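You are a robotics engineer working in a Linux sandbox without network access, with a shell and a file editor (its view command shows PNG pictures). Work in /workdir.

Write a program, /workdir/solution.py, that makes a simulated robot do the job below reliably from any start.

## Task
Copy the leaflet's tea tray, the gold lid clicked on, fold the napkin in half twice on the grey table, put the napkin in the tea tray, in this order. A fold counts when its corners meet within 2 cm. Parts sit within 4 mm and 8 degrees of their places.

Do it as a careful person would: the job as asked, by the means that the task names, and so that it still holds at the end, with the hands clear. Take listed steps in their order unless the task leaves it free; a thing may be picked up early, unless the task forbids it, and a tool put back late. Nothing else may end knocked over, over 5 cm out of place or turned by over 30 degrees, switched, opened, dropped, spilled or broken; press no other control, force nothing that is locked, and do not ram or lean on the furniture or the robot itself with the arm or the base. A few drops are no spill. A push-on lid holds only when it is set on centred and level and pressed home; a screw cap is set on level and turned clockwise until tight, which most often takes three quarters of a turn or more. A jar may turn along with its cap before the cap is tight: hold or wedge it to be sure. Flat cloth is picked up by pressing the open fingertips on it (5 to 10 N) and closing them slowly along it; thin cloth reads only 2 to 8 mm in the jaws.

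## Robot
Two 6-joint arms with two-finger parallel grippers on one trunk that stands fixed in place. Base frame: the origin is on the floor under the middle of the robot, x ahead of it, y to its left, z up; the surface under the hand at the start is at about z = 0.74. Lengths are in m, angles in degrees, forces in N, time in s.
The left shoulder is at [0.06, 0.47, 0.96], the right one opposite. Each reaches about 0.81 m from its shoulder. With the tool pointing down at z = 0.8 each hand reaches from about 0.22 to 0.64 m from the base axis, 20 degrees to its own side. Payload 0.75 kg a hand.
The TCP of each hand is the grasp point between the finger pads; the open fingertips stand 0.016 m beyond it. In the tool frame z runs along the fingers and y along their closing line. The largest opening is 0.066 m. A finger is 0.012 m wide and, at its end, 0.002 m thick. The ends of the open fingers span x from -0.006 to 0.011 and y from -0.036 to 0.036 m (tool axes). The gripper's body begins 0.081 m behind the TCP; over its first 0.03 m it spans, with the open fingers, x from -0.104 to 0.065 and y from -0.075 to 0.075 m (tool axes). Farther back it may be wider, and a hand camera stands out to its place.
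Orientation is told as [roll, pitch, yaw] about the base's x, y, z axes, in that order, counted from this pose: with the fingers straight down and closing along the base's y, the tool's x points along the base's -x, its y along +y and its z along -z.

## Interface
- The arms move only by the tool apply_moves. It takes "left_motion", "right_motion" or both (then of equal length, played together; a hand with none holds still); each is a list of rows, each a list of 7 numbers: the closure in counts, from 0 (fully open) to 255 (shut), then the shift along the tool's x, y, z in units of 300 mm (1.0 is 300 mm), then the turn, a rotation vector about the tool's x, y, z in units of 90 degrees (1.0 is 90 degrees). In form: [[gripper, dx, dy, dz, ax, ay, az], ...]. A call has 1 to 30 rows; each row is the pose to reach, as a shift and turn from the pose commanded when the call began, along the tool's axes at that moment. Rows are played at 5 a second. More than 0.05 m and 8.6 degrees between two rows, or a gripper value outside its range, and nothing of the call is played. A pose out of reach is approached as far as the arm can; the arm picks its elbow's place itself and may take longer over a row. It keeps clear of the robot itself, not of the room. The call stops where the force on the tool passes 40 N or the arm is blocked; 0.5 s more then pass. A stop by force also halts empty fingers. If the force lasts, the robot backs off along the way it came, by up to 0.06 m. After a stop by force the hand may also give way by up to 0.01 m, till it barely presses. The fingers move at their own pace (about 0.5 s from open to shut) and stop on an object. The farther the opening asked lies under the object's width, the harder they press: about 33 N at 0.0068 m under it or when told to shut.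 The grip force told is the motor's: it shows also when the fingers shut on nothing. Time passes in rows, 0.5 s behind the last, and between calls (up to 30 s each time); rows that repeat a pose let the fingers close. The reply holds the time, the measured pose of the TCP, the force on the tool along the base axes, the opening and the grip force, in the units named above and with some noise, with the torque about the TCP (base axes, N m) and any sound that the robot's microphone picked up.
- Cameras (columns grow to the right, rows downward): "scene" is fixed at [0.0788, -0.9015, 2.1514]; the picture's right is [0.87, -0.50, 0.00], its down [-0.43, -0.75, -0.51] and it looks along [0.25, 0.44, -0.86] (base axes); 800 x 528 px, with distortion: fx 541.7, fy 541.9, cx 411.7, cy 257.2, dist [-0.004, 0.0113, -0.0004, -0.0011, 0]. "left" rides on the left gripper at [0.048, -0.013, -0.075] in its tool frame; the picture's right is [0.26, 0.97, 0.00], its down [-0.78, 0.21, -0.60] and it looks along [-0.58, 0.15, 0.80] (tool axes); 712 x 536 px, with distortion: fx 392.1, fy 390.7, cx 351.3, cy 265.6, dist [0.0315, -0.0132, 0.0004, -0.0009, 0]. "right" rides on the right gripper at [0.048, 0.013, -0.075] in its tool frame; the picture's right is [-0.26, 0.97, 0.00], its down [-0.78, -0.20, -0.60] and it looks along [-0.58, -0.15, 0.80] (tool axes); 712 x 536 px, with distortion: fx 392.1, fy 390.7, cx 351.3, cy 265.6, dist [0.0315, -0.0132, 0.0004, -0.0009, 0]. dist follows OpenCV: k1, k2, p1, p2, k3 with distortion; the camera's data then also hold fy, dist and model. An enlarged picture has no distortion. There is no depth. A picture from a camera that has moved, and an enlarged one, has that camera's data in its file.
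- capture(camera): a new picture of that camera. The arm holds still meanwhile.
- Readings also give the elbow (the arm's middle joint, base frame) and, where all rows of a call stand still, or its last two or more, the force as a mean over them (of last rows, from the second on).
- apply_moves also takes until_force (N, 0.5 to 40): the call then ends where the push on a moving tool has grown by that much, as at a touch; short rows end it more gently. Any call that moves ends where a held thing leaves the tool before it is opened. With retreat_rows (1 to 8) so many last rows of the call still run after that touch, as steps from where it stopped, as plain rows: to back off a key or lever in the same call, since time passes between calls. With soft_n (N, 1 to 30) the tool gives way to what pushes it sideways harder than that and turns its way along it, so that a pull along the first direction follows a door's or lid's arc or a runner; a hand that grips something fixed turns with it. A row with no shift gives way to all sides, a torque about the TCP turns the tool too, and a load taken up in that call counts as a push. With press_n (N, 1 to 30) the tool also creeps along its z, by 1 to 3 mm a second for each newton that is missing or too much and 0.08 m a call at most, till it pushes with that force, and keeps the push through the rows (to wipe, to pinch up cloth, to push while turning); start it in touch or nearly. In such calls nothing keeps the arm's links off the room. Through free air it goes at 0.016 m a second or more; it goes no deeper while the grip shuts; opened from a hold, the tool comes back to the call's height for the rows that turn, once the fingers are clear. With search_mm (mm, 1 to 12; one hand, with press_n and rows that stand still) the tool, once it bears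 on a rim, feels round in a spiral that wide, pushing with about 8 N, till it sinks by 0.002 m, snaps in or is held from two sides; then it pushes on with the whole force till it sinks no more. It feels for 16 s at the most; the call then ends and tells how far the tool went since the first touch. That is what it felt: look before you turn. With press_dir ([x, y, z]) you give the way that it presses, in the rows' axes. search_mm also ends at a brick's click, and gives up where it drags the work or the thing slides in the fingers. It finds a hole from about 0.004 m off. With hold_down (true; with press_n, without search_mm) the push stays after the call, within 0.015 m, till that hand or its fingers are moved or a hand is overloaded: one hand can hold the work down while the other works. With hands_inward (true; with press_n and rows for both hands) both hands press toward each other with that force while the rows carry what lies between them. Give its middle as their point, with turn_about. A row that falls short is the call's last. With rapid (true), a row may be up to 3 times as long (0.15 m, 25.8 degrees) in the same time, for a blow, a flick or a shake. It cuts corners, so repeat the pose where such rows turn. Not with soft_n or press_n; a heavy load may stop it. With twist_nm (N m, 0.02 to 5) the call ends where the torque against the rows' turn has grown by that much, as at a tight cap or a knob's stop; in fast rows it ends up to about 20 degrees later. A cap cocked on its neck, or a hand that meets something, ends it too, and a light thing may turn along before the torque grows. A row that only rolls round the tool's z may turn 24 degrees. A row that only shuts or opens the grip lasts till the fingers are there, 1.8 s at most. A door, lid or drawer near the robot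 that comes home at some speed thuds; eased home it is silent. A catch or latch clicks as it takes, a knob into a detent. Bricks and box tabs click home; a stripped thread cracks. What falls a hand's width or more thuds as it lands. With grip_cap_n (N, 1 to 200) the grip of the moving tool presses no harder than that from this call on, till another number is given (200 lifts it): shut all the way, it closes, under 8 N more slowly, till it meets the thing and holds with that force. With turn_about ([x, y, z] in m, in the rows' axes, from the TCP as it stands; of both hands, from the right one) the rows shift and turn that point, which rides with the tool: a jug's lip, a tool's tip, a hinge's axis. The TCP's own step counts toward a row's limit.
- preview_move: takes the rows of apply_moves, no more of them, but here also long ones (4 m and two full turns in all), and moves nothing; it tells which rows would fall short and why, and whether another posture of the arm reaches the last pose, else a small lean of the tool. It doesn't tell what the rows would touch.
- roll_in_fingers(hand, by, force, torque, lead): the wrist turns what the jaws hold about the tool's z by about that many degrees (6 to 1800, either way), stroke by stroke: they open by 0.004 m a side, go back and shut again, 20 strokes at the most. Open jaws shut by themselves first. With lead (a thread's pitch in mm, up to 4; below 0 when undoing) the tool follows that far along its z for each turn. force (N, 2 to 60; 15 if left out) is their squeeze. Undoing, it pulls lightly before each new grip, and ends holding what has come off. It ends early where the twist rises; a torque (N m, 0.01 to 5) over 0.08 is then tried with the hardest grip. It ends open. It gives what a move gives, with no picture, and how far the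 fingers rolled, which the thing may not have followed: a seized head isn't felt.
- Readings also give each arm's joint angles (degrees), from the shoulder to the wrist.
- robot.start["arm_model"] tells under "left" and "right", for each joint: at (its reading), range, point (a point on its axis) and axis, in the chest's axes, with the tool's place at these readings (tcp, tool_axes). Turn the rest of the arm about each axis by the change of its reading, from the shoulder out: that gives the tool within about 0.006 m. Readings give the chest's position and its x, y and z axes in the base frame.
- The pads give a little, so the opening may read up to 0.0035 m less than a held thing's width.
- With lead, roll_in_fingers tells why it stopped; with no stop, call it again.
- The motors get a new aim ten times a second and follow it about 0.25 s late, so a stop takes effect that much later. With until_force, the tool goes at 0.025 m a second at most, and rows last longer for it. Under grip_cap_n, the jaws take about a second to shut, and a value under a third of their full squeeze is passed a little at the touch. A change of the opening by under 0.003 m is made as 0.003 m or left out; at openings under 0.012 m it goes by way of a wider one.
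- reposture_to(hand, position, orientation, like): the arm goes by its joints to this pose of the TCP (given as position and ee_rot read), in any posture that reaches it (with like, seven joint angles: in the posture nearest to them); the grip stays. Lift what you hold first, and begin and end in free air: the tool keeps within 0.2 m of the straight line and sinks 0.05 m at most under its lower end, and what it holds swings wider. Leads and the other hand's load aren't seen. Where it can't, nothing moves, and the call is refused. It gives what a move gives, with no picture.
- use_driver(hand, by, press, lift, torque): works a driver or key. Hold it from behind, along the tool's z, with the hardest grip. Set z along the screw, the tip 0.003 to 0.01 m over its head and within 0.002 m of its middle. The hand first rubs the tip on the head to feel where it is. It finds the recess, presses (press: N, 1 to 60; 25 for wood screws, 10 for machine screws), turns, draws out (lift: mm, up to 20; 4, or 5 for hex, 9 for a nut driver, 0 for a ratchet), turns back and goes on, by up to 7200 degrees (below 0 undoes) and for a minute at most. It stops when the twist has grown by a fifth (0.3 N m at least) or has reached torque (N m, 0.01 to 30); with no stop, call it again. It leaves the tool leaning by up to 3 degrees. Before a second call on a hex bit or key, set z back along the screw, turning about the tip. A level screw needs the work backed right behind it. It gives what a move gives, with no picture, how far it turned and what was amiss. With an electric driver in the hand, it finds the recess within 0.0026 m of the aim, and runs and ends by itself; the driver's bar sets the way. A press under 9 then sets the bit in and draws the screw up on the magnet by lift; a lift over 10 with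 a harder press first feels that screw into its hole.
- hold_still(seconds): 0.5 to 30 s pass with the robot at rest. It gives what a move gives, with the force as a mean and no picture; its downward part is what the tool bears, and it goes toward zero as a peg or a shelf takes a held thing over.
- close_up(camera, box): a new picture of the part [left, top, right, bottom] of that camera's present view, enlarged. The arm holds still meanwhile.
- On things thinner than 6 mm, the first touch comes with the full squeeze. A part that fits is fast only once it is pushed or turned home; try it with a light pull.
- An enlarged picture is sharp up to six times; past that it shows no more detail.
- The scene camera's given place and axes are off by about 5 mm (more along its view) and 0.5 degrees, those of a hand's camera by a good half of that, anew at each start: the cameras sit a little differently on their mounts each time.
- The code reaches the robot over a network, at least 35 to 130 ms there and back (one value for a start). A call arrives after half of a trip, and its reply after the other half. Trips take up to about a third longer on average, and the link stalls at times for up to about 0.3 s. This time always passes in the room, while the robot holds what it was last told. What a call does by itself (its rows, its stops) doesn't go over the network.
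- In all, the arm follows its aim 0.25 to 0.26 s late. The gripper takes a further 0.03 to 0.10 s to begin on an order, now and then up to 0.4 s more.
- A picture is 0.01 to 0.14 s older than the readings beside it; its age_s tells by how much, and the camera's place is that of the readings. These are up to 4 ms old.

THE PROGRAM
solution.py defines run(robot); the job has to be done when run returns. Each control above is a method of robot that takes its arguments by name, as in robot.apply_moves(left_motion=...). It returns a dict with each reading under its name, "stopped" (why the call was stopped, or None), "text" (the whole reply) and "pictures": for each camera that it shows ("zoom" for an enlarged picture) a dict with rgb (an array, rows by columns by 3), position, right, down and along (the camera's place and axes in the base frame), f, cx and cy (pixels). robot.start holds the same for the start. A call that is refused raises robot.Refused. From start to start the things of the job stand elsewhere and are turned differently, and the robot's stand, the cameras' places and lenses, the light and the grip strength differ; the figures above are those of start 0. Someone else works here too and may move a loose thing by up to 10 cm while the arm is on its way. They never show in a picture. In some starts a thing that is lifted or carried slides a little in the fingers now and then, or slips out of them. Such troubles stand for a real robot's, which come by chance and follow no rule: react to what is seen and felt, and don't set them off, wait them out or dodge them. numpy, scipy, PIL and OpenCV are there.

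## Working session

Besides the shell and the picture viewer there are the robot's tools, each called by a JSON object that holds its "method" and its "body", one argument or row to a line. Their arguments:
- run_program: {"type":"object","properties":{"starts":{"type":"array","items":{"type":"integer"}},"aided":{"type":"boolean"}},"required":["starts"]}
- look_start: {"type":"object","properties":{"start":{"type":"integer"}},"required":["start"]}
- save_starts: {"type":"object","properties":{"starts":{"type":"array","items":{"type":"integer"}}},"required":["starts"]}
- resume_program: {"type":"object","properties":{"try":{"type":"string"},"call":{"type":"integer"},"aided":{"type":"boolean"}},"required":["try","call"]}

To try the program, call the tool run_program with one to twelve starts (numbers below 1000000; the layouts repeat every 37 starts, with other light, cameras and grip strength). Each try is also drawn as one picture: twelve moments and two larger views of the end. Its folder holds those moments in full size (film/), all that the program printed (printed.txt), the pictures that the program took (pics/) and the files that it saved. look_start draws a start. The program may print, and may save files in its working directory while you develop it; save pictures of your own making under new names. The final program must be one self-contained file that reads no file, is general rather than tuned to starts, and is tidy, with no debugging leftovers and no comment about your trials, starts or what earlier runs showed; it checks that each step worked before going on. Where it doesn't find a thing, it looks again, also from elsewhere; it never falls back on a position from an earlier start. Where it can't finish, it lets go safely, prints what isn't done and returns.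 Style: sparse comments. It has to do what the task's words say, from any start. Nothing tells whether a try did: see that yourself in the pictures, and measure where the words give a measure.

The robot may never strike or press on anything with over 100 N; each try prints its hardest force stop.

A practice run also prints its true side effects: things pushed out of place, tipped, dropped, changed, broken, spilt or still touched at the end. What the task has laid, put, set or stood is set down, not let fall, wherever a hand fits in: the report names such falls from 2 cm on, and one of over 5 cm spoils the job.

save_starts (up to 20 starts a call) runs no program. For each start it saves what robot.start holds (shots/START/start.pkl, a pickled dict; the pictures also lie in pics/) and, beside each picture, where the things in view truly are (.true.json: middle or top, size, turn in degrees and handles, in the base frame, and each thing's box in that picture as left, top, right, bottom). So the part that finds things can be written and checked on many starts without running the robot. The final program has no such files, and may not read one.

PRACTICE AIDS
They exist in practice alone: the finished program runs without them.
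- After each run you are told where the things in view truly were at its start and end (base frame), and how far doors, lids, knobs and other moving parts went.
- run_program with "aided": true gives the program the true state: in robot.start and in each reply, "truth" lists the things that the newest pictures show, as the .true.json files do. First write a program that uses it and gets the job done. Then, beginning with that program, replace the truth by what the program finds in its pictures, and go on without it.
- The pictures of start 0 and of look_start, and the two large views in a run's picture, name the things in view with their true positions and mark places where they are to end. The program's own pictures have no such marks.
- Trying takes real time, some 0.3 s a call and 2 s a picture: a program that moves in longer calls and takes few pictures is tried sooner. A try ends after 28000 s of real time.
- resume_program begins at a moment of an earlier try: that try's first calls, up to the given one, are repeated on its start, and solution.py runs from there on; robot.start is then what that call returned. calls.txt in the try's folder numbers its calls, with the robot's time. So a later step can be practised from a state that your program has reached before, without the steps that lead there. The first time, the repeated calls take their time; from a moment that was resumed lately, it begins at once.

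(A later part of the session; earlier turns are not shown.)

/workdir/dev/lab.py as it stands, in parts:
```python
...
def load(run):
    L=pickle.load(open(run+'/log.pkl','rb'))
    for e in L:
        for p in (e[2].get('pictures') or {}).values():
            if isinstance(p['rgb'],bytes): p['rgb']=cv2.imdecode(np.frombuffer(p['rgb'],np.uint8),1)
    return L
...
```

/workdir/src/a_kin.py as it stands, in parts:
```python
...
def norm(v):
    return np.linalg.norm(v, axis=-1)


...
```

```bash
cd /workdir; cat src/a_kin.py src/c_arm.py src/e_cloth.py
```

```text
import cv2
import numpy as np
from scipy.optimize import least_squares
from scipy.spatial.transform import Rotation

UP = np.array([0.0, 0.0, 1.0])
DOWN_AXES = np.diag([-1.0, 1.0, -1.0])
SHOULDER = {"left": np.array([0.06, 0.47, 0.96]), "right": np.array([0.06, -0.47, 0.96])}
UPPER_ARM, FOREARM, HAND = np.array([0.0595, 0.0, 0.3]), 0.3, 0.2
JOINT_LOW = np.radians([-170, -100, 14, -170, 8, -170])
JOINT_HIGH = np.radians([170, 68, 172, 170, 122, 170])
REACH, FULL_OPENING = 0.598, 0.066
BIAS_SPREAD = 0.03
STIFFNESS = np.array([216.0, 216, 216, 72, 72, 72])
PINCH = np.array([0.0035, 0.0, 0.015])


class Trouble(Exception):
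    """A step did not work."""


def norm(v):
    return np.linalg.norm(v, axis=-1)


def unit(v):
    return v / (norm(v)[..., None] + 1e-12)


def at(xy, z):
    return np.array([xy[0], xy[1], z])


def cross(a, b):
    return a[..., 0] * b[..., 1] - a[..., 1] * b[..., 0]


def compose(outer, inner):
    return outer[0] + outer[1] @ inner[0], outer[1] @ inner[1]


def relative(frame, pose):
    return frame[1].T @ (pose[0] - frame[0]), frame[1].T @ pose[1]


def swing(a, b):
    """The shortest turn that takes direction a to b."""
    normal = np.cross(a, b)
    return turn(unit(normal if norm(normal) > 1e-9 else np.array([1.0, 0, 0])) * np.arctan2(norm(normal), a @ b))


def axes_about(axis):
    return swing(UP, axis)


def turn(vector):
    return cv2.Rodrigues(np.asarray(vector, float))[0]


def turn_vector(matrix):
    return Rotation.from_matrix(matrix).as_rotvec()


def about_y(a):
    return turn([0, a, 0])


def about_z(a):
    return turn([0, 0, a])


def hand_axes(heading, lean=0.0, spin=0.0):
    """Tool axes with the fingers leaning from straight down toward the heading (degrees)."""
    a, b, c = np.radians([heading, lean, spin])
    return about_z(a) @ about_y(-b) @ about_z(c) @ DOWN_AXES


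def forward(side, q):
    upper = about_z(q[0]) @ about_y(q[1])
    fore = upper @ about_y(q[2])
    axes = fore @ about_z(q[3]) @ about_y(q[4]) @ about_z(q[5])
    return SHOULDER[side] + upper @ UPPER_ARM + FOREARM * fore[:, 2] + HAND * axes[:, 2], axes


def joint_axes(side, q):
    """A point on each joint's axis, and the axes."""
    frames = [about_z(q[0])]
    for about, angle in zip((about_y, about_y, about_z, about_y, about_z), q[1:]):
        frames.append(frames[-1] @ about(angle))
    elbow = SHOULDER[side] + frames[1] @ UPPER_ARM
    wrist = elbow + FOREARM * frames[2][:, 2]
    return np.array([SHOULDER[side]] * 2 + [elbow] * 2 + [wrist] * 2), np.array([f[:, i] for f, i in zip(frames, (2, 1, 1, 2, 1, 2))])


def inverse(side, place, axes):
    wrist = place - HAND * axes[:, 2] - SHOULDER[side]
    span, upper, crook = norm(wrist), norm(UPPER_ARM), np.arctan2(UPPER_ARM[0], UPPER_ARM[2])
    rise = np.arccos(np.clip((upper ** 2 + span ** 2 - FOREARM ** 2) / (2 * upper * span), -1, 1))
    bend = np.arccos(np.clip((span ** 2 - upper ** 2 - FOREARM ** 2) / (2 * upper * FOREARM), -1, 1))
    q = [np.arctan2(wrist[1], wrist[0]), np.arctan2(norm(wrist[:2]), wrist[2]) - rise - crook, bend + crook]
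    m = (about_z(q[0]) @ about_y(q[1] + q[2])).T @ axes
    return np.array(q + [np.arctan2(m[1, 2], m[0, 2]), np.arccos(np.clip(m[2, 2], -1, 1)), np.arctan2(m[2, 1], -m[2, 0])])


def joint_slack(q):
    """How far each joint's aim lies from the joint under gravity, and the half width of its friction band."""
    upper, fore, hand = np.sin([q[1] + 0.196, q[1] + q[2], q[1] + q[2] + q[4]])
    shoulder = 0.92 * upper + 0.6 * fore + 0.14 * hand
    sag = [0, -shoulder, -0.6 * fore - 0.1 * hand, 0, -0.4 * hand, 0]
    band = [0.26, 0.1 + 0.57 * abs(shoulder), 0.52, 0.2, 0.2, 0.35]
    return np.radians(sag), np.radians(band)


def hand_points(opening):
    """Points on the outside of the fingers, the camera and the gripper's body, in the tool frame."""
    points = []
    for s in (0, 0.006, 0.012, 0.02, 0.03, 0.04, 0.052, 0.065, 0.08):
        for x in np.linspace(-0.0012 - 0.36 * s, 0.0086 + 0.205 * s, 3):
            points += [(x, side * (opening / 2 + y), 0.015 - s) for side in (1, -1) for y in (0.1 * s, 0.0023 + 0.42 * s)]
    points += [(x, y, -0.07) for x in (0.035, 0.05, 0.065) for y in (-0.03, -0.01, 0.01, 0.03)]
    points += [(x, y, -0.081) for x in np.linspace(-0.104, 0.03, 7) for y in np.linspace(-0.075, 0.075, 7)]
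    points += [(0.065, y, z) for y in np.linspace(-0.06, 0.06, 5) for z in (-0.081, -0.11, -0.14)]
    return np.array(points)


def body_points(kind):
    a, z = (g.ravel() for g in np.meshgrid(np.linspace(0, 2 * np.pi, 12, endpoint=False), np.linspace(0, kind.height, 4)))
    return np.c_[kind.radius * np.cos(a), kind.radius * np.sin(a), z]


class Arm:
    """One arm, moved in calibrated coordinates, with its joints' sag and friction fed forward."""

    STILL = np.radians([0.025, 0.025, 0.035, 0.08, 0.08, 0.25])

    def __init__(self, robot, readings, side):
        self.robot, self.readings, self.side = robot, readings, side
        self.shoulder, self.outward = SHOULDER[side], 1 if side == "left" else -1
        s = self.outward
        sight = np.array([[0.256 * s, 0.967, 0], [-0.7755, 0.205 * s, -0.597], [-0.577, 0.153 * s, 0.802]]).T
        self.camera = np.array([0.048, -0.013 * s, -0.075]), turn(turn_vector(sight))
        self.bias = np.zeros(6)
        self.greys, self.grey = [], np.array([145.0, 150.0, 150.0])
        self.grip, self.held = 0.0, None
        self.aim, self.synced = None, False
        self.guess_aim()

    def read(self, name):
        return self.readings[f"{self.side}_{name}"]

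    def joints(self):
        axes = Rotation.from_euler("xyz", self.read("ee_rot"), degrees=True).as_matrix() @ DOWN_AXES
        return inverse(self.side, np.array(self.read("position")), axes)

    def pose(self):
        return forward(self.side, self.joints() + self.bias)

    def bearing(self, place):
        return np.degrees(np.arctan2(place[1] - self.shoulder[1], place[0] - self.shoulder[0]))

    def span(self, place, axes):
        return norm(place - HAND * axes[:, 2] - self.shoulder)

    def reaches(self, place, axes, margin=0.0):
        if self.span(place, axes) > REACH - margin:
            return False
        q = inverse(self.side, place, axes)
        return bool(np.all(q > JOINT_LOW + 8 * margin) and np.all(q < JOINT_HIGH - 8 * margin))

    def drawn_in(self, place, axes):
        """The pose, pulled toward the shoulder if it is out of reach."""
        wrist = place - HAND * axes[:, 2] - self.shoulder
        room = np.sqrt(max((REACH - 0.001) ** 2 - wrist[2] ** 2, 0))
        return place - at(unit(wrist[:2]), 0) * max(norm(wrist[:2]) - room, 0), axes

    def note(self, reply):
        if "out of reach" in reply["text"]:
            reply["stopped"] = reply["stopped"] or "a pose was out of reach"
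        self.readings.update(reply)
        return reply

    def look(self):
        view = View(self.robot.capture(camera=self.side)["pictures"][self.side], self)
        view.note_grey()
        return view

    def guess_aim(self):
        q = self.joints()
        self.aim, self.synced = q + joint_slack(q)[0], False

    def resync(self):
        """Makes the commanded pose known again; only in free air."""
        if self.synced:
            return
        self.guess_aim()
        place, axes = forward(self.side, self.aim)
        angles = Rotation.from_matrix(axes @ DOWN_AXES).as_euler("xyz", degrees=True)
        try:
            self.note(self.robot.reposture_to(hand=self.side, position=place.tolist(), orientation=angles.tolist(),
                                              like=self.read("joint angles")))
            self.synced = True
        except self.robot.Refused:
            pass

    def line(self, stops, step=0.036, start=None):
        """Poses along straight lines through the stops, one a row, slowing down at each stop."""
        place, axes = start or self.pose()
        poses = []
        for i, (goal, goal_axes) in enumerate(stops):
            rotation = turn_vector(goal_axes @ axes.T)
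            count = int(np.ceil(max(norm(goal - place) / step, np.degrees(norm(rotation)) / 6.5) + 1e-6))
            shares = np.arange(1, count + 1) / count
            if norm(goal - place) / count > (0.004 if i == len(stops) - 1 else 0.016):
                shares = np.r_[0.35 / count, shares[:-1], 1 - 0.4 / count, 1 - 0.1 / count, 1]
            poses += [self.drawn_in(place + s * (goal - place), turn(s * rotation) @ axes) for s in shares]
            place, axes = goal, goal_axes
        return poses

    def aims_for(self, poses, trim=False):
        q = self.joints()
        sag, band = joint_slack(q)
        lead = self.aim - q - sag
        excess = (lead - np.clip(lead, -band, band)) * trim
        aims, anchor, lead = [], q, np.zeros(6)
        for place, axes in poses:
            goal = inverse(self.side, place, axes) - self.bias
            moving = abs(goal - anchor) > self.STILL
            lead = np.where(moving, np.sign(goal - anchor), lead)
            anchor = np.where(moving, goal, anchor)
            sag, band = joint_slack(goal)
            aims.append(goal + sag + band * lead + excess * (excess * lead > 0))
        return aims

    def row_for(self, aim):
        shift, axes = relative(forward(self.side, self.aim), forward(self.side, aim))
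        return [self.grip, *(shift / 0.3).tolist(), *(turn_vector(axes) / (np.pi / 2)).tolist()]

    def move(self, *stops, step=0.036, **options):
        return play({self: self.aims_for(self.line(stops, step))}, **options)

    def settle(self, place, axes, within=0.0007, tries=4):
        for _ in range(tries):
            if norm(self.pose()[0] - place) < within and norm(turn_vector(axes @ self.pose()[1].T)) < 0.012:
                break
            play({self: self.aims_for(self.line([(place, axes)], 0.012), trim=True)})

    def pressing_aim(self, force):
        """The aim at which the fingertips press straight down from where they are, driven by the shoulder alone."""
        q = self.joints()
        points, pivots = joint_axes(self.side, q + self.bias)
        sag, band = joint_slack(q)
        return q + sag - force * np.cross(pivots, self.tips() - points)[:, 2] / STIFFNESS + band * [0, 1, 0, 0, 0, 0]

    def tips(self):
        place, axes = self.pose()
        return place + axes @ PINCH

    def relax(self):
        """Stops pressing on whatever the hand touches."""
        q = self.joints()
        return play({self: [q + joint_slack(q)[0]]})

    def open_to(self, opening):
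        self.grip = float(np.clip(255 * (1 - opening / FULL_OPENING), 0, 255))

    def set_opening(self, opening, **options):
        self.open_to(opening)
        return play({self: [self.aim]}, **options)

    def feel(self, rows, **options):
        """Plays rows under force control, after which the commanded pose is no longer known."""
        reply = self.note(self.robot.apply_moves(**{f"{self.side}_motion": rows}, **options))
        self.guess_aim()
        return reply


def play(plans, **options):
    """Plays joint aims, a row each, for one arm or both."""
    arms = list(plans)
    steps = [np.array([arm.aim for arm in arms])]
    for i in range(max(len(aims) for aims in plans.values())):
        last, aims = steps[-1], np.array([plans[arm][min(i, len(plans[arm]) - 1)] for arm in arms])
        for count in range(1 + int(abs(aims - last).max() / 0.3), 99):
            between = np.linspace(last, aims, count + 1)
            changes = [relative(forward(arm.side, a[k]), forward(arm.side, b[k])) for k, arm in enumerate(arms) for a, b in zip(between, between[1:])]
            if all(norm(shift) < 0.047 and norm(turn_vector(axes)) < 0.14 for shift, axes in changes):
                break
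        steps += list(between[1:])
    for begin in range(1, len(steps), 30):
        part = steps[begin:begin + 30]
        rows = {f"{arm.side}_motion": [arm.row_for(aims[i]) for aims in part] for i, arm in enumerate(arms)}
        reply = arms[0].note(arms[0].robot.apply_moves(**rows, **options))
        for arm, aim in zip(arms, part[-1]):
            arm.aim = aim
            if reply["stopped"]:
                arm.guess_aim()
        if reply["stopped"]:
            break
    return reply


CLOTH_Z, CELL = TABLE_Z + 0.002, 0.002
CLOTH_AREA = (0.12, -0.68), (0.82, 0.42)


class Outline:
    """The napkin's outline on the table, gathered from pictures."""

    def __init__(self, bench):
        self.bench, self.votes, self.points = bench, 0, None
        self.rim, self.unseen = np.zeros((0, 2)), np.zeros((0, 2))

    def add(self, view, z=CLOTH_Z):
        self.points, colours, shown = view.from_above(z, *CLOTH_AREA, CELL)
        tones = np.log((colours + 5) / (view.arm.grey + 5))
        cloth = (tones[..., 0] - tones[..., 2] > 0.5) & (tones[..., 0] - tones[..., 1] > 0.1)
        tray = self.bench.tray
        rays = unit(view.eye - self.points)
        on_tray = [np.all(abs((self.points + rays * lift / rays[..., 2:] - tray.place) @ tray.axes[:, :2]) < TRAY_HALF + 0.004, 2)
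                   for lift in (0, TRAY_HEIGHT)]
        cloth &= ~on_tray[0] & ~on_tray[1]
        shown &= rays[..., 2] > 0.5
        self.votes = self.votes + np.where(cloth, 1, -1) * shown * (rays[..., 2] / norm(view.eye - self.points)) ** 3
        blobs = cv2.morphologyEx((self.votes > 0).astype(np.uint8), cv2.MORPH_OPEN, np.ones((3, 3)))
        contours = cv2.findContours(blobs, cv2.RETR_EXTERNAL, cv2.CHAIN_APPROX_NONE)[0]
        contours = [c for c in contours if self.points[c[:, 0, 1], c[:, 0, 0], 0].min() < 0.62]
        if contours:
            columns, rows = max(contours, key=cv2.contourArea)[:, 0].T
            self.rim = self.points[rows, columns, :2]
            self.unseen = self.rim[cv2.dilate((self.votes == 0).astype(np.uint8), np.ones((5, 5)))[rows, columns] > 0]

    def corners(self):
        """Near right, far right, far left and near left."""
        angle = np.radians((cv2.minAreaRect(self.rim.astype(np.float32))[2] + 45) % 90 - 45)
        diagonals = box_corners((-1, -1), (1, 1)) @ about_z(angle)[:2, :2].T
        return self.rim[np.argmax(self.rim @ diagonals.T, 0)]


class Napkin:
    def __init__(self, bench):
        self.bench, self.left, self.right = bench, bench.left, bench.right

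    def survey(self, points):
        """Looks at the given points, then wherever the outline is still unseen."""
        outline, points = Outline(self.bench), list(points)
        for _ in range(8):
            if not points:
                if len(outline.rim) and len(outline.unseen) < 6:
                    return outline
                near = (norm(outline.unseen[:, None] - outline.unseen) < 0.08).sum(1)
                points = [outline.unseen[np.argmax(near)]] if len(near) else [np.random.uniform((0.3, -0.2), (0.6, 0.2))]
            point = at(points.pop(0), CLOTH_Z)
            arm, other = self.bench.arms[::1 if point[1] > 0 else -1]
            self.bench.park(other)
            arm.open_to(FULL_OPENING)
            poses = (self.bench.view_pose(arm, point, distance, swivel) for distance in (0.36, 0.25) for swivel in (0, 30, -30))
            self.bench.travel(arm, next(pose for pose in poses if pose))
            outline.add(arm.look())
        raise Trouble("the napkin was not found")

    def see_corner(self, arm, corner, outward):
        """The corner's place, from a close look."""
        outline = Outline(self.bench)
        outline.add(arm.look())
        near = outline.rim[norm(outline.rim - corner) < 0.05]
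        if len(near):
            found = near[np.argmax(near @ outward)]
            if norm(found - corner) < 0.04 and not np.any(norm(outline.unseen - found) < 0.008):
                return found
        return None

    def pinch(self, arm, point, axes, opening=0.05, force=7):
        """Presses the open fingertips on the cloth and closes them slowly."""
        tips = at(point, CLOTH_Z + 0.007) - axes @ PINCH
        arm.open_to(opening)
        arm.move((tips + 0.02 * UP, axes), (tips, axes), step=0.015)
        arm.settle(tips, axes, 0.002, 2)
        rows = [[grip] + [0] * 6 for grip in np.r_[[arm.grip] * 7, np.linspace(arm.grip, 255, 14), 255, 255].tolist()]
        arm.grip = 255.0
        arm.feel(rows, press_n=force, press_dir=(axes.T @ -UP).tolist())
        return arm.read("opening")
```

```bash
cd /workdir; sed -n '95,151p' dev/t_v.py; cat dev/rec.py; cat dev/g.sh dev/mk.sh dev/zs.py
```

```text
    b.park(R); b.park(L); mid=np.array([xe-.07,y0]); zoom_at(robot,at(mid,.75),.16); gaps(robot,'FOLD 1'); nap(robot,'  ')
    o=outline_from(b,R,mid+box_corners((-.086,-.172),(.086,-.02)),30); b.park(R); outline_from(b,L,mid+box_corners((-.086,-.02),(.086,.172)),0,o)
    c=o.corners(); LOG('corners',(c*1000).round().tolist(),'unseen',len(o.unseen))
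    v=unit(c[2]+c[3]-c[0]-c[1]); u=np.array([v[1],-v[0]]); hd=np.degrees(np.arctan2(u[1],u[0]))
    m=(c[1]+c[2])/2; band=(o.rim[abs((o.rim-m)@v)<.03]-m)@u; far=np.median(band[band>-.08]); near=np.median(band[band<-.08]); LOG('  edges',far,near)
    ends=(o.rim[abs((o.rim-m)@u-near-.02)<.015]-m)@v; side=(ends.max()+ends.min())/2+centre; LOG('  side',side)
    return m+u*near+v*side,m+u*far,u,v,hd

def main(robot):
    b=prepare(robot); R,L=b.right,b.left; arms=[R,L]; S={R:1,L:-1}
    rng=np.random.default_rng(int(abs(robot.start['pictures'].get('scene',{'position':[.1]})['position'][0])*1e4)+8)
    lean=33; ninset=.0075; centre=0; sweep2=.02; op=.053; speed=.04
    inset=rng.choice([.008,.016,.026]); lp=rng.choice([-4,6]); h1=rng.choice([.008,.018,.03])
    depth=rng.choice([.04,.045]); roll=rng.choice([1.5,2.5])
    LOG('VARIANT in',inset,'lp',lp,'h1',h1,'depth',depth,'roll',roll)
    near,far,u,v,hd=fold1(robot,b,speed,centre=centre)
    P={R:near+u*ninset,L:far-u*inset}; AX={R:hand_axes(hd,lean),L:hand_axes(hd,lp)}; LOG('P',[(P[a]*1000).round() for a in arms])
    for a in (L,R): b.travel(a,(at(P[a],.80)-AX[a]@PINCH,AX[a])); a.resync()
    T=mpinch(robot,P,AX,op,{R:7,L:9},CLOTH_Z+.008,lift=h1+.002)
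    R.look(); gaps(robot,'2 ruck')
    for w in (.012,.03,.06): R.set_opening(w)
    R.look(); gaps(robot,'2 open')
    T[R]=T[R]+.017*u; h2=.006+.4*h1
    go([R],[{R:(at(T[R]-.017*u,R.floor+h1+.025),AX[R])},{R:(at(T[R],R.floor+h1+.025),AX[R])},{R:(at(T[R],R.floor+h2),AX[R])}],.008)
    R.look()
    rows=[[float(255*(1-w/.066))]+[0]*6 for w in np.linspace(.06,0,8)]; R.grip=255.; R.note(robot.apply_moves(right_motion=rows))
    R.look(); say(R,'REGRIP'); gaps(robot,'2 regrip')
    half=norm(T[L]-T[R])/2; mid=(T[L]+T[R])/2
    go(arms,[{a:(at(T[a],.785),AX[a]) for a in arms}],.012)
    go(arms,[{a:tilted(a,at(T[a]+.02*Y,.74+HANG+.035),AX[a],Y) for a in arms}],.012)
    for i in range(3):
        ll=rng.choice([2,13]); drift=rng.choice([0,-.03]); dz=rng.choice([0,-.008,.008]); LOG('LAY',i,'lean',ll,'drift',drift,'dz',dz)
        lay(robot,arms,{a:np.array([mid[0]-S[a]*half+drift/3+(a is L)*.02*np.radians(ll-lp),-.04]) for a in arms},{R:hand_axes(0,lean+2),L:hand_axes(0,ll)},Y,.22,[(0,.166),(.085,.152),(.125,.125),(.17,.07)],speed,0,'2',sweep=sweep2,drift=drift*X,dz={L:dz},release=i==2)
    go(arms,[{a:(tips(a)+[0,-S[a]*.05,.03],a.pose()[1]) for a in arms}],.02)
    b.park(R); b.park(L); mid=np.array([mid[0],.025]); zoom_at(robot,at(mid,.75),.11); gaps(robot,'FOLD 2'); nap(robot,'  ')
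    transfer(robot,b,mid,depth,roll)
def transfer(robot,b,mid,depth,tilt,lift=.04):
    R=b.right
    o=outline_from(b,R,mid+box_corners((-.1,-.1),(.1,.1)),60); c=o.corners(); LOG('corners',(c*1000).round().tolist(),'unseen',len(o.unseen))
    u=unit(c[1]-c[0]); v=np.array([-u[1],u[0]]); hd=np.degrees(np.arctan2(u[1],u[0])); E=(c[0]+c[1])/2
    band=(o.rim[abs((o.rim-E)@u)<.02]-E)@v; E=E+v*np.median(band[band<.08]); op=depth+.016
    ax=turn(at(u,0)*np.radians(tilt))@hand_axes(hd,10)
    P=at(E+(depth-op/2)*v,CLOTH_Z+.003); R.open_to(op)
    b.travel(R,(P+.05*UP-ax@PINCH,ax)); R.resync(); R.look()
    go([R],[{R:(P+.016*UP,ax)}],.012); R.settle(P+.012*UP-ax@PINCH,ax,.0012,2); go([R],[{R:(P+.001*UP,ax)}],.003)
    press([R],{R:5}); R.look(); say(R,'  pressed'); gaps(robot,'3 pressed')
    p0,a0=forward(R.side,R.aim); n=11; rows=[]; inner=tips(R)[:2]+v*op/2
    for t in np.arange(0,n+1)/n:
        rows.append([float(255*(1-op*(1-t)/.066)),*(a0.T@at(v,0)*(op/2+.004)*min(t+2/n,1)/.3).tolist(),0,0,0])
    R.grip=255.; R.feel(rows); say(R,'PINCH 3'); LOG('  inner moved',((tips(R)[:2]+v*R.read('opening')/2-inner)*1000).round(1)); R.look(); gaps(robot,'3 pinched'); T=tips(R)[:2]
    go([R],[{R:(at(T,.76),ax)}],.008); R.resync()
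    go([R],[{R:(at(T-.01*v,.74+lift),ax)}],.012); R.look(); say(R,'  half'); gaps(robot,'3 half')
    basin=b.tray.place[:2]-.043*X; rim=b.tray.place[1]+.15; end=basin-Y*(.105-depth); roll=lambda t:turn(np.radians([t,0,0]))@hand_axes(0,10); ax=roll(max(tilt,15))
    go([R],[{R:(np.array([basin[0],min(rim+.03,T[1]-.05),.74+lift]),ax)},{R:(np.array([basin[0],rim-.06,.745+lift]),ax)}],.01); R.look(); gaps(robot,'3 rim')
    go([R],[{R:(at(end+.04*Y,.746+lift*.8),ax)},{R:(at(end,.76),roll(30))}],.01); R.look(); gaps(robot,'3 laid')
    R.set_opening(.018); go([R],[{R:(at(end-depth*Y,.775),roll(30))},{R:(at(end-(depth+.01)*Y,.82),roll(20))}],.008)
    R.open_to(.066); R.move((R.pose()[0]+[0,-.15,.15],R.pose()[1])); R.look(); zoom_at(robot,at(basin,.75),.12); gaps(robot,'END'); nap(robot,'  ')


import pickle, traceback
def LOG(*a): print(*a)
class Recorder:
    def __init__(s,robot):
        s.r=robot; s.start=robot.start; s.Refused=robot.Refused; s.last=dict(robot.start); s.log=[]; s.truth=robot.start.get('truth'); s.n=0; s.bench=None
        s.add('start',{},robot.start)
    def add(s,name,kw,r):
        d=dict(r); d['pictures']={c:dict(p,rgb=cv2.imencode('.png',p['rgb'])[1].tobytes()) for c,p in (r.get('pictures') or {}).items()}
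        if s.bench: d['arms']={a.side:(a.bias.copy(),a.camera,a.grey,a.held and (a.held.kind.name,a.held.local)) for a in s.bench.arms}
        d['n']=s.n
        s.log.append((name,kw,d,{k:v for k,v in s.last.items() if k not in('pictures','text','truth','arm_model')}))
    def __getattr__(s,name):
        def f(**kw):
            s.n+=1
            r=getattr(s.r,name)(**kw); s.add(name,kw,r)
            if 'left_position' in r: s.last=r
            if r.get('truth'): s.truth=r['truth']
            if r.get('stopped'): LOG('   call',s.n,'STOPPED',r['stopped'])
            for x in r.get('text','').split('\n'):
                if 'out of reach' in x or 'leant' in x: LOG('   call',s.n,'SHORT',x)
            for k in r:
                if 'sound' in k or 'heard' in k: LOG('   call',s.n,k,r[k])
            return r
        return f
    def mark(s,tag,data): s.log.append(('mark',tag,{'data':data},{}))
    def save(s): pickle.dump(s.log,open('log.pkl','wb'))
def run(robot):
    global LOG
    rec=Recorder(robot); out=open('log.txt','w')
    def LOG(*a): print('[%d %.0f]'%(rec.n,rec.last['time']),*a,file=out,flush=True)
    try: main(rec)
    except Exception: LOG(traceback.format_exc()); print(traceback.format_exc()[-600:])
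    finally: rec.save()
#!/bin/bash
# g.sh run regex
for d in /workdir/runs/$1_start*; do echo "== ${d##*start} $(grep -h VARIANT $d/log.txt | sed 's/.*VARIANT//')"; grep -E "$2" $d/log.txt | sed -E 's/ open [0-9.]+ top 0\./ ^/; s/^\[[0-9]+ [0-9]+\] +//; s/GAPS //; s/, /,/g; s/\.0\b//g' | cut -c1-${3:-110}; done
#!/bin/bash
cd /workdir; cat src/[a-e]_*.py dev/rec.py dev/util.py dev/$1.py > solution.py; python -c "import ast;ast.parse(open('solution.py').read())"
# zs.py out run idx[,idx] [cols width]: the idx-th zoom pictures of every start of a run
import sys,glob
from PIL import Image,ImageDraw
out,run,idx=sys.argv[1:4]; cols=int(sys.argv[4]) if len(sys.argv)>4 else 5; W=int(sys.argv[5]) if len(sys.argv)>5 else 390; H=W*2//3
ims=[]
for i in map(int,idx.split(',')):
    for d in sorted(glob.glob(f'/workdir/runs/{run}_start*')):
        z=sorted(glob.glob(d+'/pics/*_zoom.png'))
        im=Image.open(z[i]).convert('RGB').resize((W,H)) if -len(z)<=i<len(z) else Image.new('RGB',(W,H))
        ImageDraw.Draw(im).text((4,4),d.split('start')[-1]+' #%d'%i,fill=(0,0,255)); ims.append(im)
m=Image.new('RGB',(cols*W,-(-len(ims)//cols)*H))
for i,im in enumerate(ims): m.paste(im,(i%cols*W,i//cols*H))
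m.save(out,quality=88)
```

```bash
cd /workdir; python dev/pk.py dev/n034.jpg 5 390 - 027_start86:62,64,68,70,72,76,78,81,83,88 ; python dev/zs.py dev/n035.jpg 026 2,-1 5 390; ls runs/026_start86/pics | tr '\n' ' '
```

```text
000_left.json 000_left.png 000_right.json 000_right.png 000_scene.json 000_scene.png 005_right.json 005_right.png 007_right.json 007_right.png 010_right.json 010_right.png 012_left.json 012_left.png 015_left.json 015_left.png 019_left.json 019_left.png 021_left.json 021_left.png 025_right.json 025_right.png 029_left.json 029_left.png 031_left.json 031_left.png 035_right.json 035_right.png 038_left.json 038_left.png 048_right.json 048_right.png 053_right.json 053_right.png 056_right.json 056_right.png 062_zoom.json 062_zoom.png 065_right.json 065_right.png 069_left.json 069_left.png 071_left.json 071_left.png 074_right.json 074_right.png 084_right.json 084_right.png 091_zoom.json 091_zoom.png 093_right.json 093_right.png 094_left.json 094_left.png 101_zoom.json 101_zoom.png 104_right.json 104_right.png 106_right.json 106_right.png 112_right.json 112_right.png 114_right.json 114_right.png 118_right.json 118_right.png 119_zoom.json 119_zoom.png 122_right.json 122_right.png 123_zoom.json 123_zoom.png 125_right.json 125_right.png 130_right.json 130_right.png 131_zoom.json 131_zoom.png Traceback (most recent call last):
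  File "/workdir/dev/pk.py", line 5, in <module>
    p=spec.split(':'); L=pickle.load(open('/workdir/runs/%s/log.pkl'%p[0].replace('_','_start'),'rb'))
                                     ~~~~^^^^^^^^^^^^^^^^^^^^^^^^^^^^^^^^^^^^^^^^^^^^^^^^^^^^^^^^^^^^
FileNotFoundError: [Errno 2] No such file or directory: '/workdir/runs/027_startstart86/log.pkl'
```

```bash
cd /workdir; python dev/pk.py dev/n034.jpg 5 390 - 027_86:62,64,68,70,72,76,78,81,83,88
```

```text
10
```

View /workdir/dev/n034.jpg

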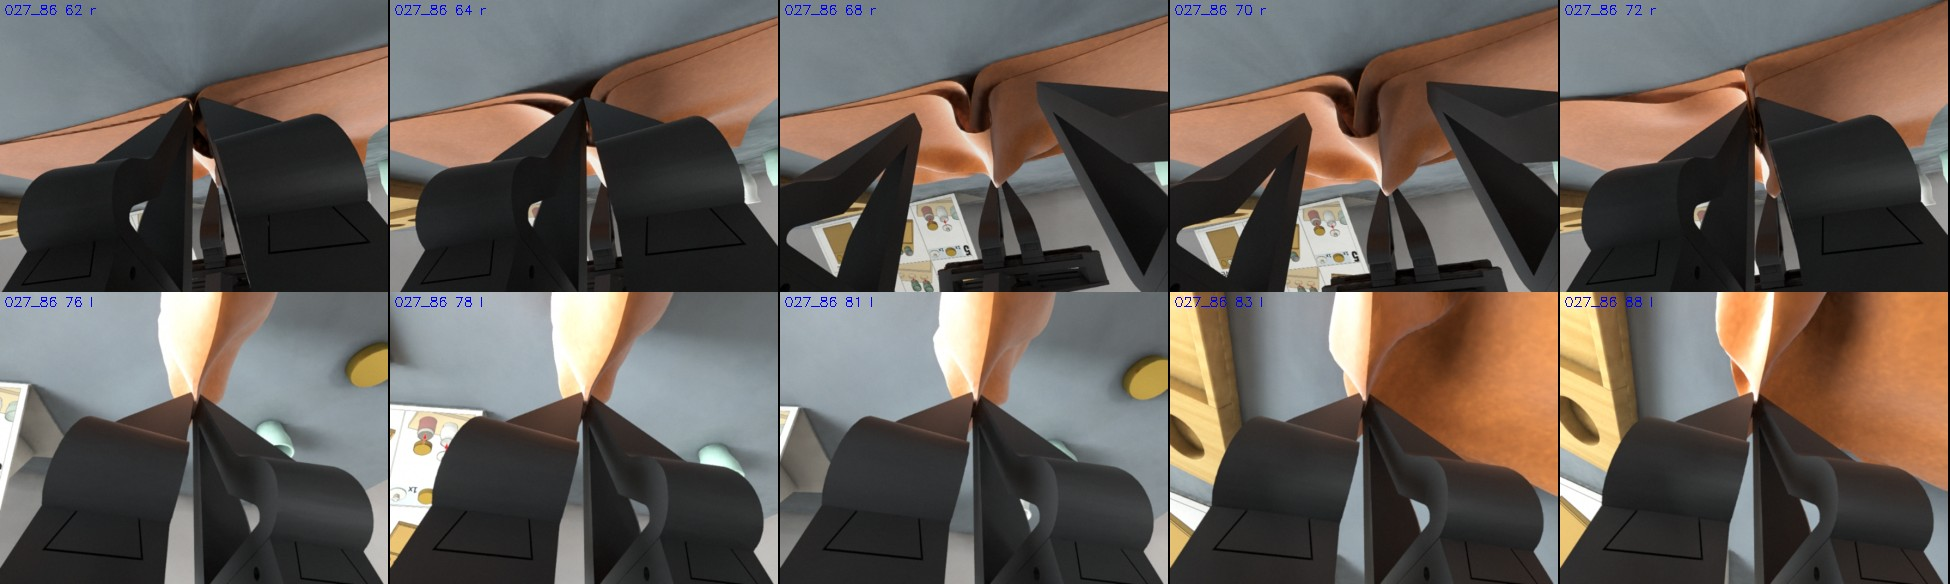

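View /workdir/dev/n035.jpg

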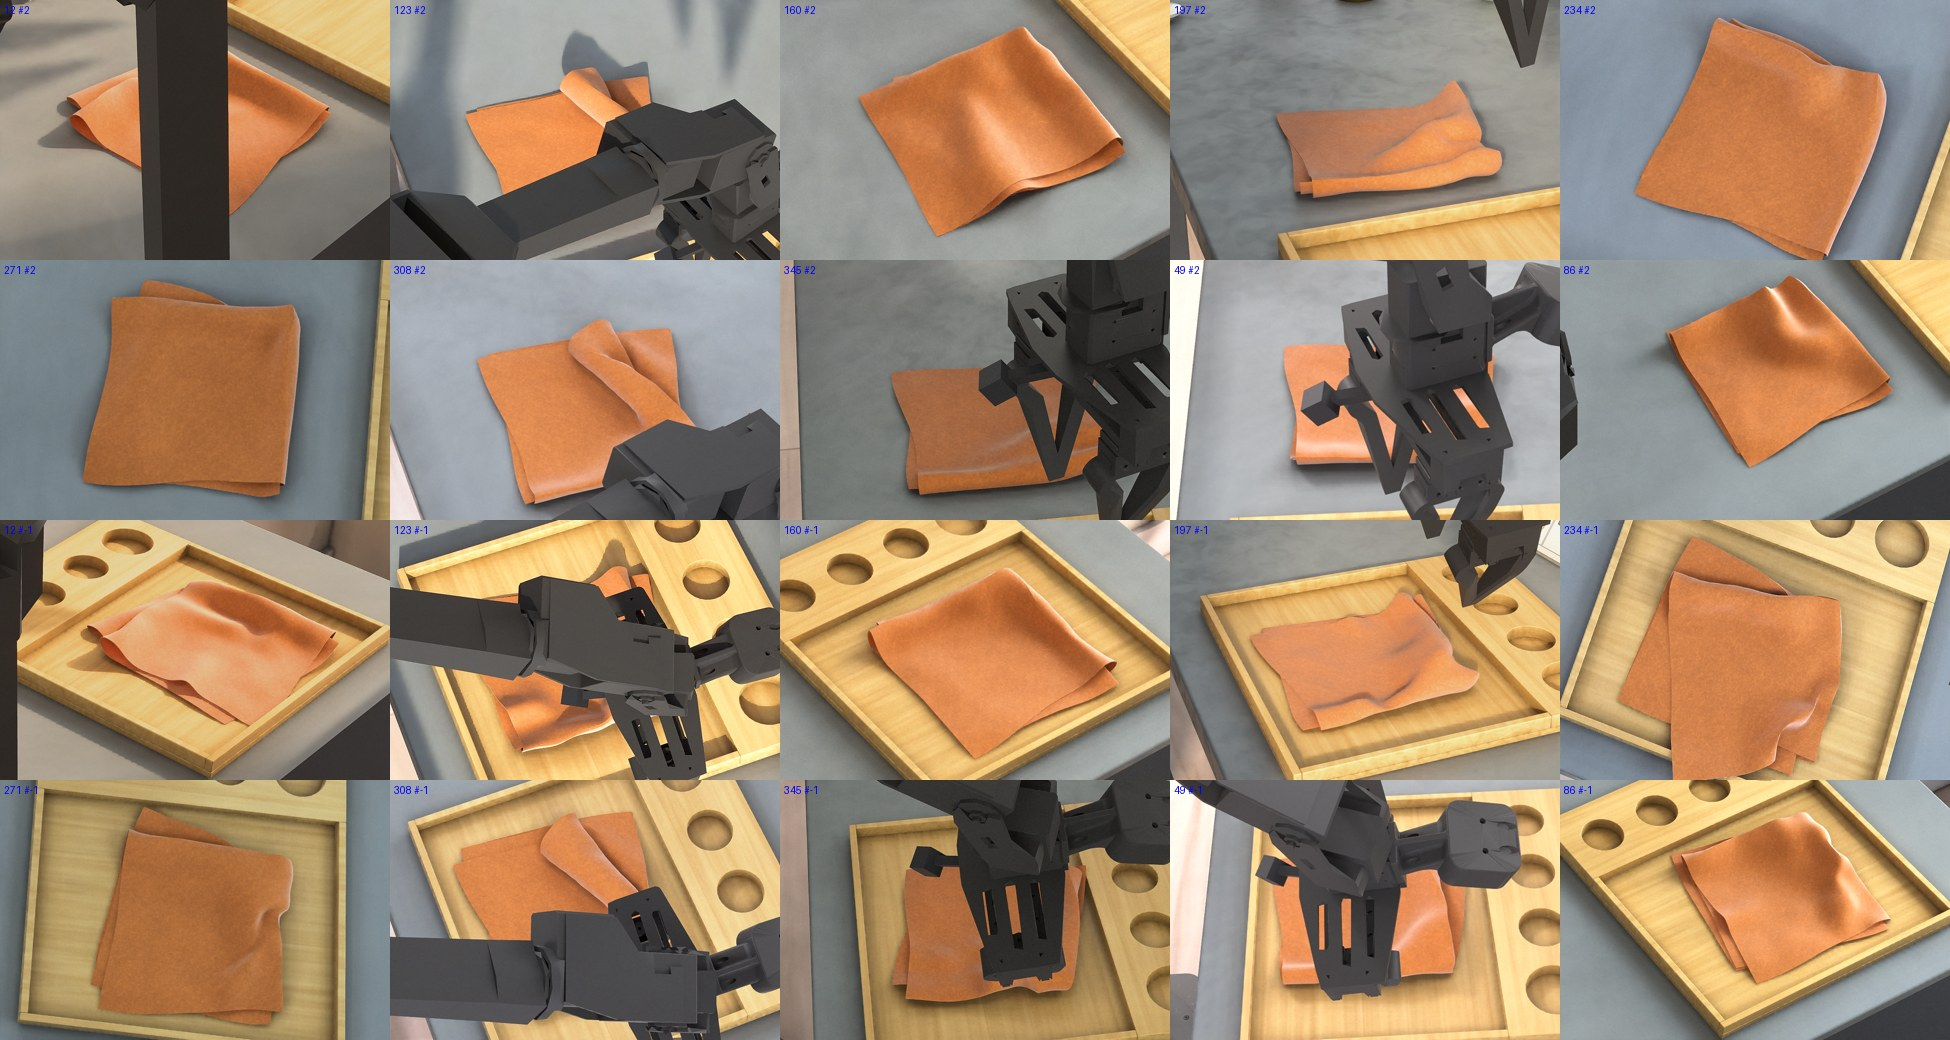

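```bash
cd /workdir; cat dev/lab.py | head -40; cat dev/e14.py | head -30; cat dev/e15.py | head -40; dev/g.sh 026 "FOLD|END" 100
```

```text
import pickle,json,glob,time,sys
import numpy as np, cv2
np.set_printoptions(precision=2,suppress=True,linewidth=200)
def LOG(*a): print(*a)
for f in sorted(glob.glob('/workdir/src/[a-e]_*.py')): exec(compile(open(f).read(),f,'exec'))
NAMES={'small tea cup':CUP,'honey pot':POT,'honey pot lid':POT_LID,'tea caddy':CADDY,'caddy lid':GOLD_LID,'tea strainer':STRAINER}
def load(run):
    L=pickle.load(open(run+'/log.pkl','rb'))
    for e in L:
        for p in (e[2].get('pictures') or {}).values():
            if isinstance(p['rgb'],bytes): p['rgb']=cv2.imdecode(np.frombuffer(p['rgb'],np.uint8),1)
    return L
def true_things(s):
    T={}
    for c in ('scene','right','left'):
        for t in json.load(open(f'/workdir/shots/{s%37}/pics/000_{c}.true.json'))['things']:
            T[(t['name'],tuple(t.get('centre',[0])) if 'cup' in t['name'] else 0)]=t
    return list(T.values())
def draw(v,pts,im=None,col=(0,0,255)):
    if im is None: im=np.ascontiguousarray(v.rgb[:,:,::-1].astype(np.uint8))
    for u in v.project(pts): cv2.circle(im,(int(u[0]*8),int(u[1]*8)),8,col,-1,cv2.LINE_AA,3)
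    return im
def sheet(ims,name,cols=3,w=600):
    ims=[cv2.resize(i,(w,int(w*ims[0].shape[0]/ims[0].shape[1])),interpolation=cv2.INTER_AREA) for i in ims]
    while len(ims)%cols: ims.append(ims[0]*0)
    cv2.imwrite(name,np.vstack([np.hstack(ims[i:i+cols]) for i in range(0,len(ims),cols)]),[1,88])
exec(open('/workdir/dev/lab.py').read())
import re
for run in sorted(glob.glob('/workdir/runs/0[12]*')):
    try: L=pickle.load(open(run+'/log.pkl','rb'))
    except Exception: continue
    n=0
    for name,kw,d,l in L:
        t=d.get('text','')
        for m in re.finditer(r'(left|right) hand out of reach[^\n]*',t):
            if ('body' in m.group(0) or 'other arm' in m.group(0)) and n<2:
                n+=1; o=[]
                for s in('left','right'):
                    ax=Rotation.from_euler('xyz',d[s+'_ee_rot'],degrees=True).as_matrix()@DOWN_AXES; p=np.array(d[s+'_position'])
                    if 'other arm' in m.group(0) or s==m.group(1): o.append((s[0],(p*1000).round().tolist(),np.round(d[s+'_ee_rot']).tolist(),'wrist',((p-.2*ax[:,2])*1000).round().tolist()))
                print(run[14:],d['n'],m.group(1),'body' if 'body' in m.group(0) else 'arm',o)
        if d.get('stopped') and 'other arm' in d['stopped'] and n<2:
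            n+=1; print(run[14:],d['n'],'BLOCK',[(s[0],(np.array(d[s+'_position'])*1000).round().tolist(),np.round(d[s+'_ee_rot']).tolist()) for s in('left','right')])
exec(open('/workdir/dev/lab.py').read())
import json
# shape of the flat napkin from scene pictures, with the true corners as anchors
acc=[]
for s in range(37):
    d=pickle.load(open(f'/workdir/shots/{s}/start.pkl','rb')); p=d['pictures']['scene']
    T=[t for t in json.load(open(f'/workdir/shots/{s}/pics/000_scene.true.json'))['things'] if t['name']=='napkin']
    if not T: continue
    k=np.array(T[0]['own_corners']); A=np.array([p['right'],p['down'],p['along']])
    K=np.array([[p['f'],0,p['cx']],[0,p.get('fy',p['f']),p['cy']],[0,0,1]])
    pr=lambda P:cv2.projectPoints(((P-p['position'])@A.T).reshape(-1,1,3),np.zeros(3),np.zeros(3),K,np.array(p.get('dist',[0]*5),float))[0].reshape(P.shape[:-1]+(2,))
    im=p['rgb'].astype(np.float32); E=[]
    for i in range(4):
        a,b=k[i],k[(i+1)%4]; t=unit(b-a); n=np.array([t[1],-t[0],0]); ss=np.linspace(.03,.97,41); oo=np.arange(-.03,.0301,.0005)
        px=pr(a+ss[:,None,None]*(b-a)+oo[None,:,None]*n).astype(np.float32); c=cv2.remap(im,px,None,cv2.INTER_CUBIC)
        o=c[...,0]-c[...,2]; hi=o[:,:20].mean(1); lo=o[:,-20:].mean(1)
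        e=((o-lo[:,None])/(hi-lo)[:,None]).clip(0,1).sum(1)*.0005-.03; ok=(hi>50)&(lo<25)&(c[:,-20:].mean((1,2))>70)&(o[:,:20].std(1)<8)
        e[~ok]=np.nan
        if ok.sum()>38: e-=np.polyval(np.polyfit(ss[ok],e[ok],1),ss); E.append(e*1000)
        else: E.append(e*np.nan)
    acc.append(E)
acc=np.array(acc)
for i,nm in enumerate(['near (left->right), + = outward','right (near->far)','far (right->left)','left (far->near)']): print(nm,np.isfinite(acc[:,i,20]).sum()); print(np.nanmedian(acc[:,i],0)[::2].round(1))
== 12  speed 0.05 depth 0.034 roll 2.5
FOLD 1 [[3,-8,-1],[4,-9,-1],[-9,-342,0],[-8,-343,0]] ^756
FOLD 2 [[21,5,0],[7,8,0],[34,-15,0],[20,-12,0]] ^765
END [[24,14,0],[8,7,0],[37,-5,0],[21,-12,0]] ^77
== 123  speed 0.03 depth 0.045 roll 4.0
FOLD 1 [[2,-8,-1],[6,-8,0],[-10,-344,-1],[-6,-344,0]] ^754
FOLD 2 [[13,3,-1],[-5,13,1],[23,-13,-3],[5,-3,-1]] ^782
END [[23,13,1],[0,13,0],[28,-1,0],[5,-1,-1]] ^772
== 160  speed 0.014 depth 0.034 roll 4.0
FOLD 1 [[1,-8,-1],[4,-8,-1],[-11,-344,0],[-8,-344,0]] ^755
FOLD 2 [[-2,-20,0],[11,56,0],[2,-82,0],[15,-6,0]] ^769
END [[9,0,0],[13,30,0],[11,-32,0],[15,-2,0]] ^776
== 197  speed 0.03 depth 0.034 roll 0.0
FOLD 1 [[2,-7,-1],[5,-8,0],[-12,-343,-1],[-9,-344,0]] ^755
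FOLD 2 [[5,-8,0],[-10,8,1],[14,-19,-1],[-1,-3,0]] ^768
END [[15,10,-1],[-8,3,1],[22,6,-2],[-1,-1,0]] ^779
== 234  speed 0.05 depth 0.034 roll 4.0
FOLD 1 [[2,-9,-1],[7,-9,0],[-6,-344,-1],[-1,-344,0]] ^756
FOLD 2 [[15,1,0],[-6,18,1],[27,-19,-1],[6,-2,0]] ^775
END [[52,70,-18],[-3,18,0],[62,51,-19],[7,-1,-1]] ^774
== 271  speed 0.014 depth 0.034 roll 0.0
FOLD 1 [[5,-8,0],[5,-8,0],[-13,-343,0],[-13,-343,0]] ^755
FOLD 2 [[7,-6,2],[0,18,0],[23,-53,0],[16,-29,-2]] ^765
END [[22,9,0],[2,9,1],[36,-4,-1],[16,-4,0]] ^774
== 308  speed 0.05 depth 0.04 roll 4.0
FOLD 1 [[5,-8,0],[6,-9,0],[-8,-343,0],[-7,-344,0]] ^755
FOLD 2 [[12,2,-1],[3,19,0],[14,-17,-2],[5,0,-1]] ^774
END [[13,15,-1],[4,18,0],[15,-4,-2],[6,-1,-1]] ^779
== 345  speed 0.08 depth 0.045 roll 4.0
FOLD 1 [[6,-10,0],[6,-9,-1],[-4,-344,1],[-4,-343,0]] ^757
FOLD 2 [[17,1,1],[7,30,0],[9,-29,0],[-1,0,-1]] ^766
END [[28,12,1],[12,20,0],[8,-5,0],[-8,3,-1]] ^777
== 49  speed 0.05 depth 0.04 roll 2.5
FOLD 1 [[4,-9,-1],[2,-9,-1],[-5,-343,0],[-7,-343,0]] ^756
FOLD 2 [[16,-4,1],[1,5,0],[23,-9,0],[8,0,-1]] ^772
END [[23,18,1],[2,2,0],[27,16,0],[6,0,-1]] ^774
== 86  speed 0.08 depth 0.045 roll 2.5
FOLD 1 [[3,-8,-1],[5,-9,-1],[-9,-343,0],[-7,-344,0]] ^755
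FOLD 2 [[18,2,1],[3,13,0],[13,-11,0],[-2,0,-1]] ^772
END [[25,7,1],[6,9,0],[17,-1,0],[-2,1,-1]] ^777
```

```bash
cd /workdir; python dev/e15.py 2>/dev/null; python - <<'E'
import json,numpy as np
acc=[]
for s in range(37):
    for t in json.load(open(f'/workdir/shots/{s}/pics/000_scene.true.json'))['things']:
        if t['name']=='napkin':
            k=np.array(t['own_corners'])[:,:2]*1000; c=k.mean(0); v=(k[0]+k[3]-k[1]-k[2]); v/=np.linalg.norm(v); u=np.array([v[1],-v[0]])
            acc.append(np.c_[(k-c)@u,(k-c)@v])
print(np.mean(acc,0).round(1),np.std(acc,0).round(1))
print(t)
E
```

```text
near (left->right), + = outward 12
[ 7.4  6.1  4.4  1.9 -0.6 -2.9 -4.2 -4.7 -3.9 -3.1 -2.1 -1.6 -1.9 -2.3 -2.  -1.6 -0.1  1.9  3.7  4.7  4.6]
right (near->far) 5
[-0.6 -1.1 -2.  -2.3 -2.8 -1.2 -0.5  0.8  2.5  4.8  4.7  4.   3.2  1.4 -0.2 -1.4 -2.  -1.8 -1.7 -1.8 -2. ]
far (right->left) 12
[-2.3 -1.7 -1.5 -1.9 -2.3 -2.2 -1.2  0.7  2.9  4.4  5.3  5.1  4.   2.   0.5 -0.5 -1.7 -2.1 -2.3 -3.3 -4. ]
left (far->near) 14
[ 6.4  4.8  2.7  0.4 -1.6 -2.7 -3.1 -2.9 -2.3 -1.3 -0.5 -0.5 -0.6 -1.3 -1.4 -1.3 -0.6  0.3  1.7  2.9  4.4]
[[-170.8  175. ]
 [-170.6 -168.3]
 [ 170.6 -175.2]
 [ 170.8  168.4]] [[0.2 0.3]
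 [0.2 0.3]
 [0.2 0.3]
 [0.2 0.3]]
{'name': 'tea tray', 'top': [0.346, -0.435, 0.746], 'size': [0.28, 0.214], 'yaw': -90.0}
```

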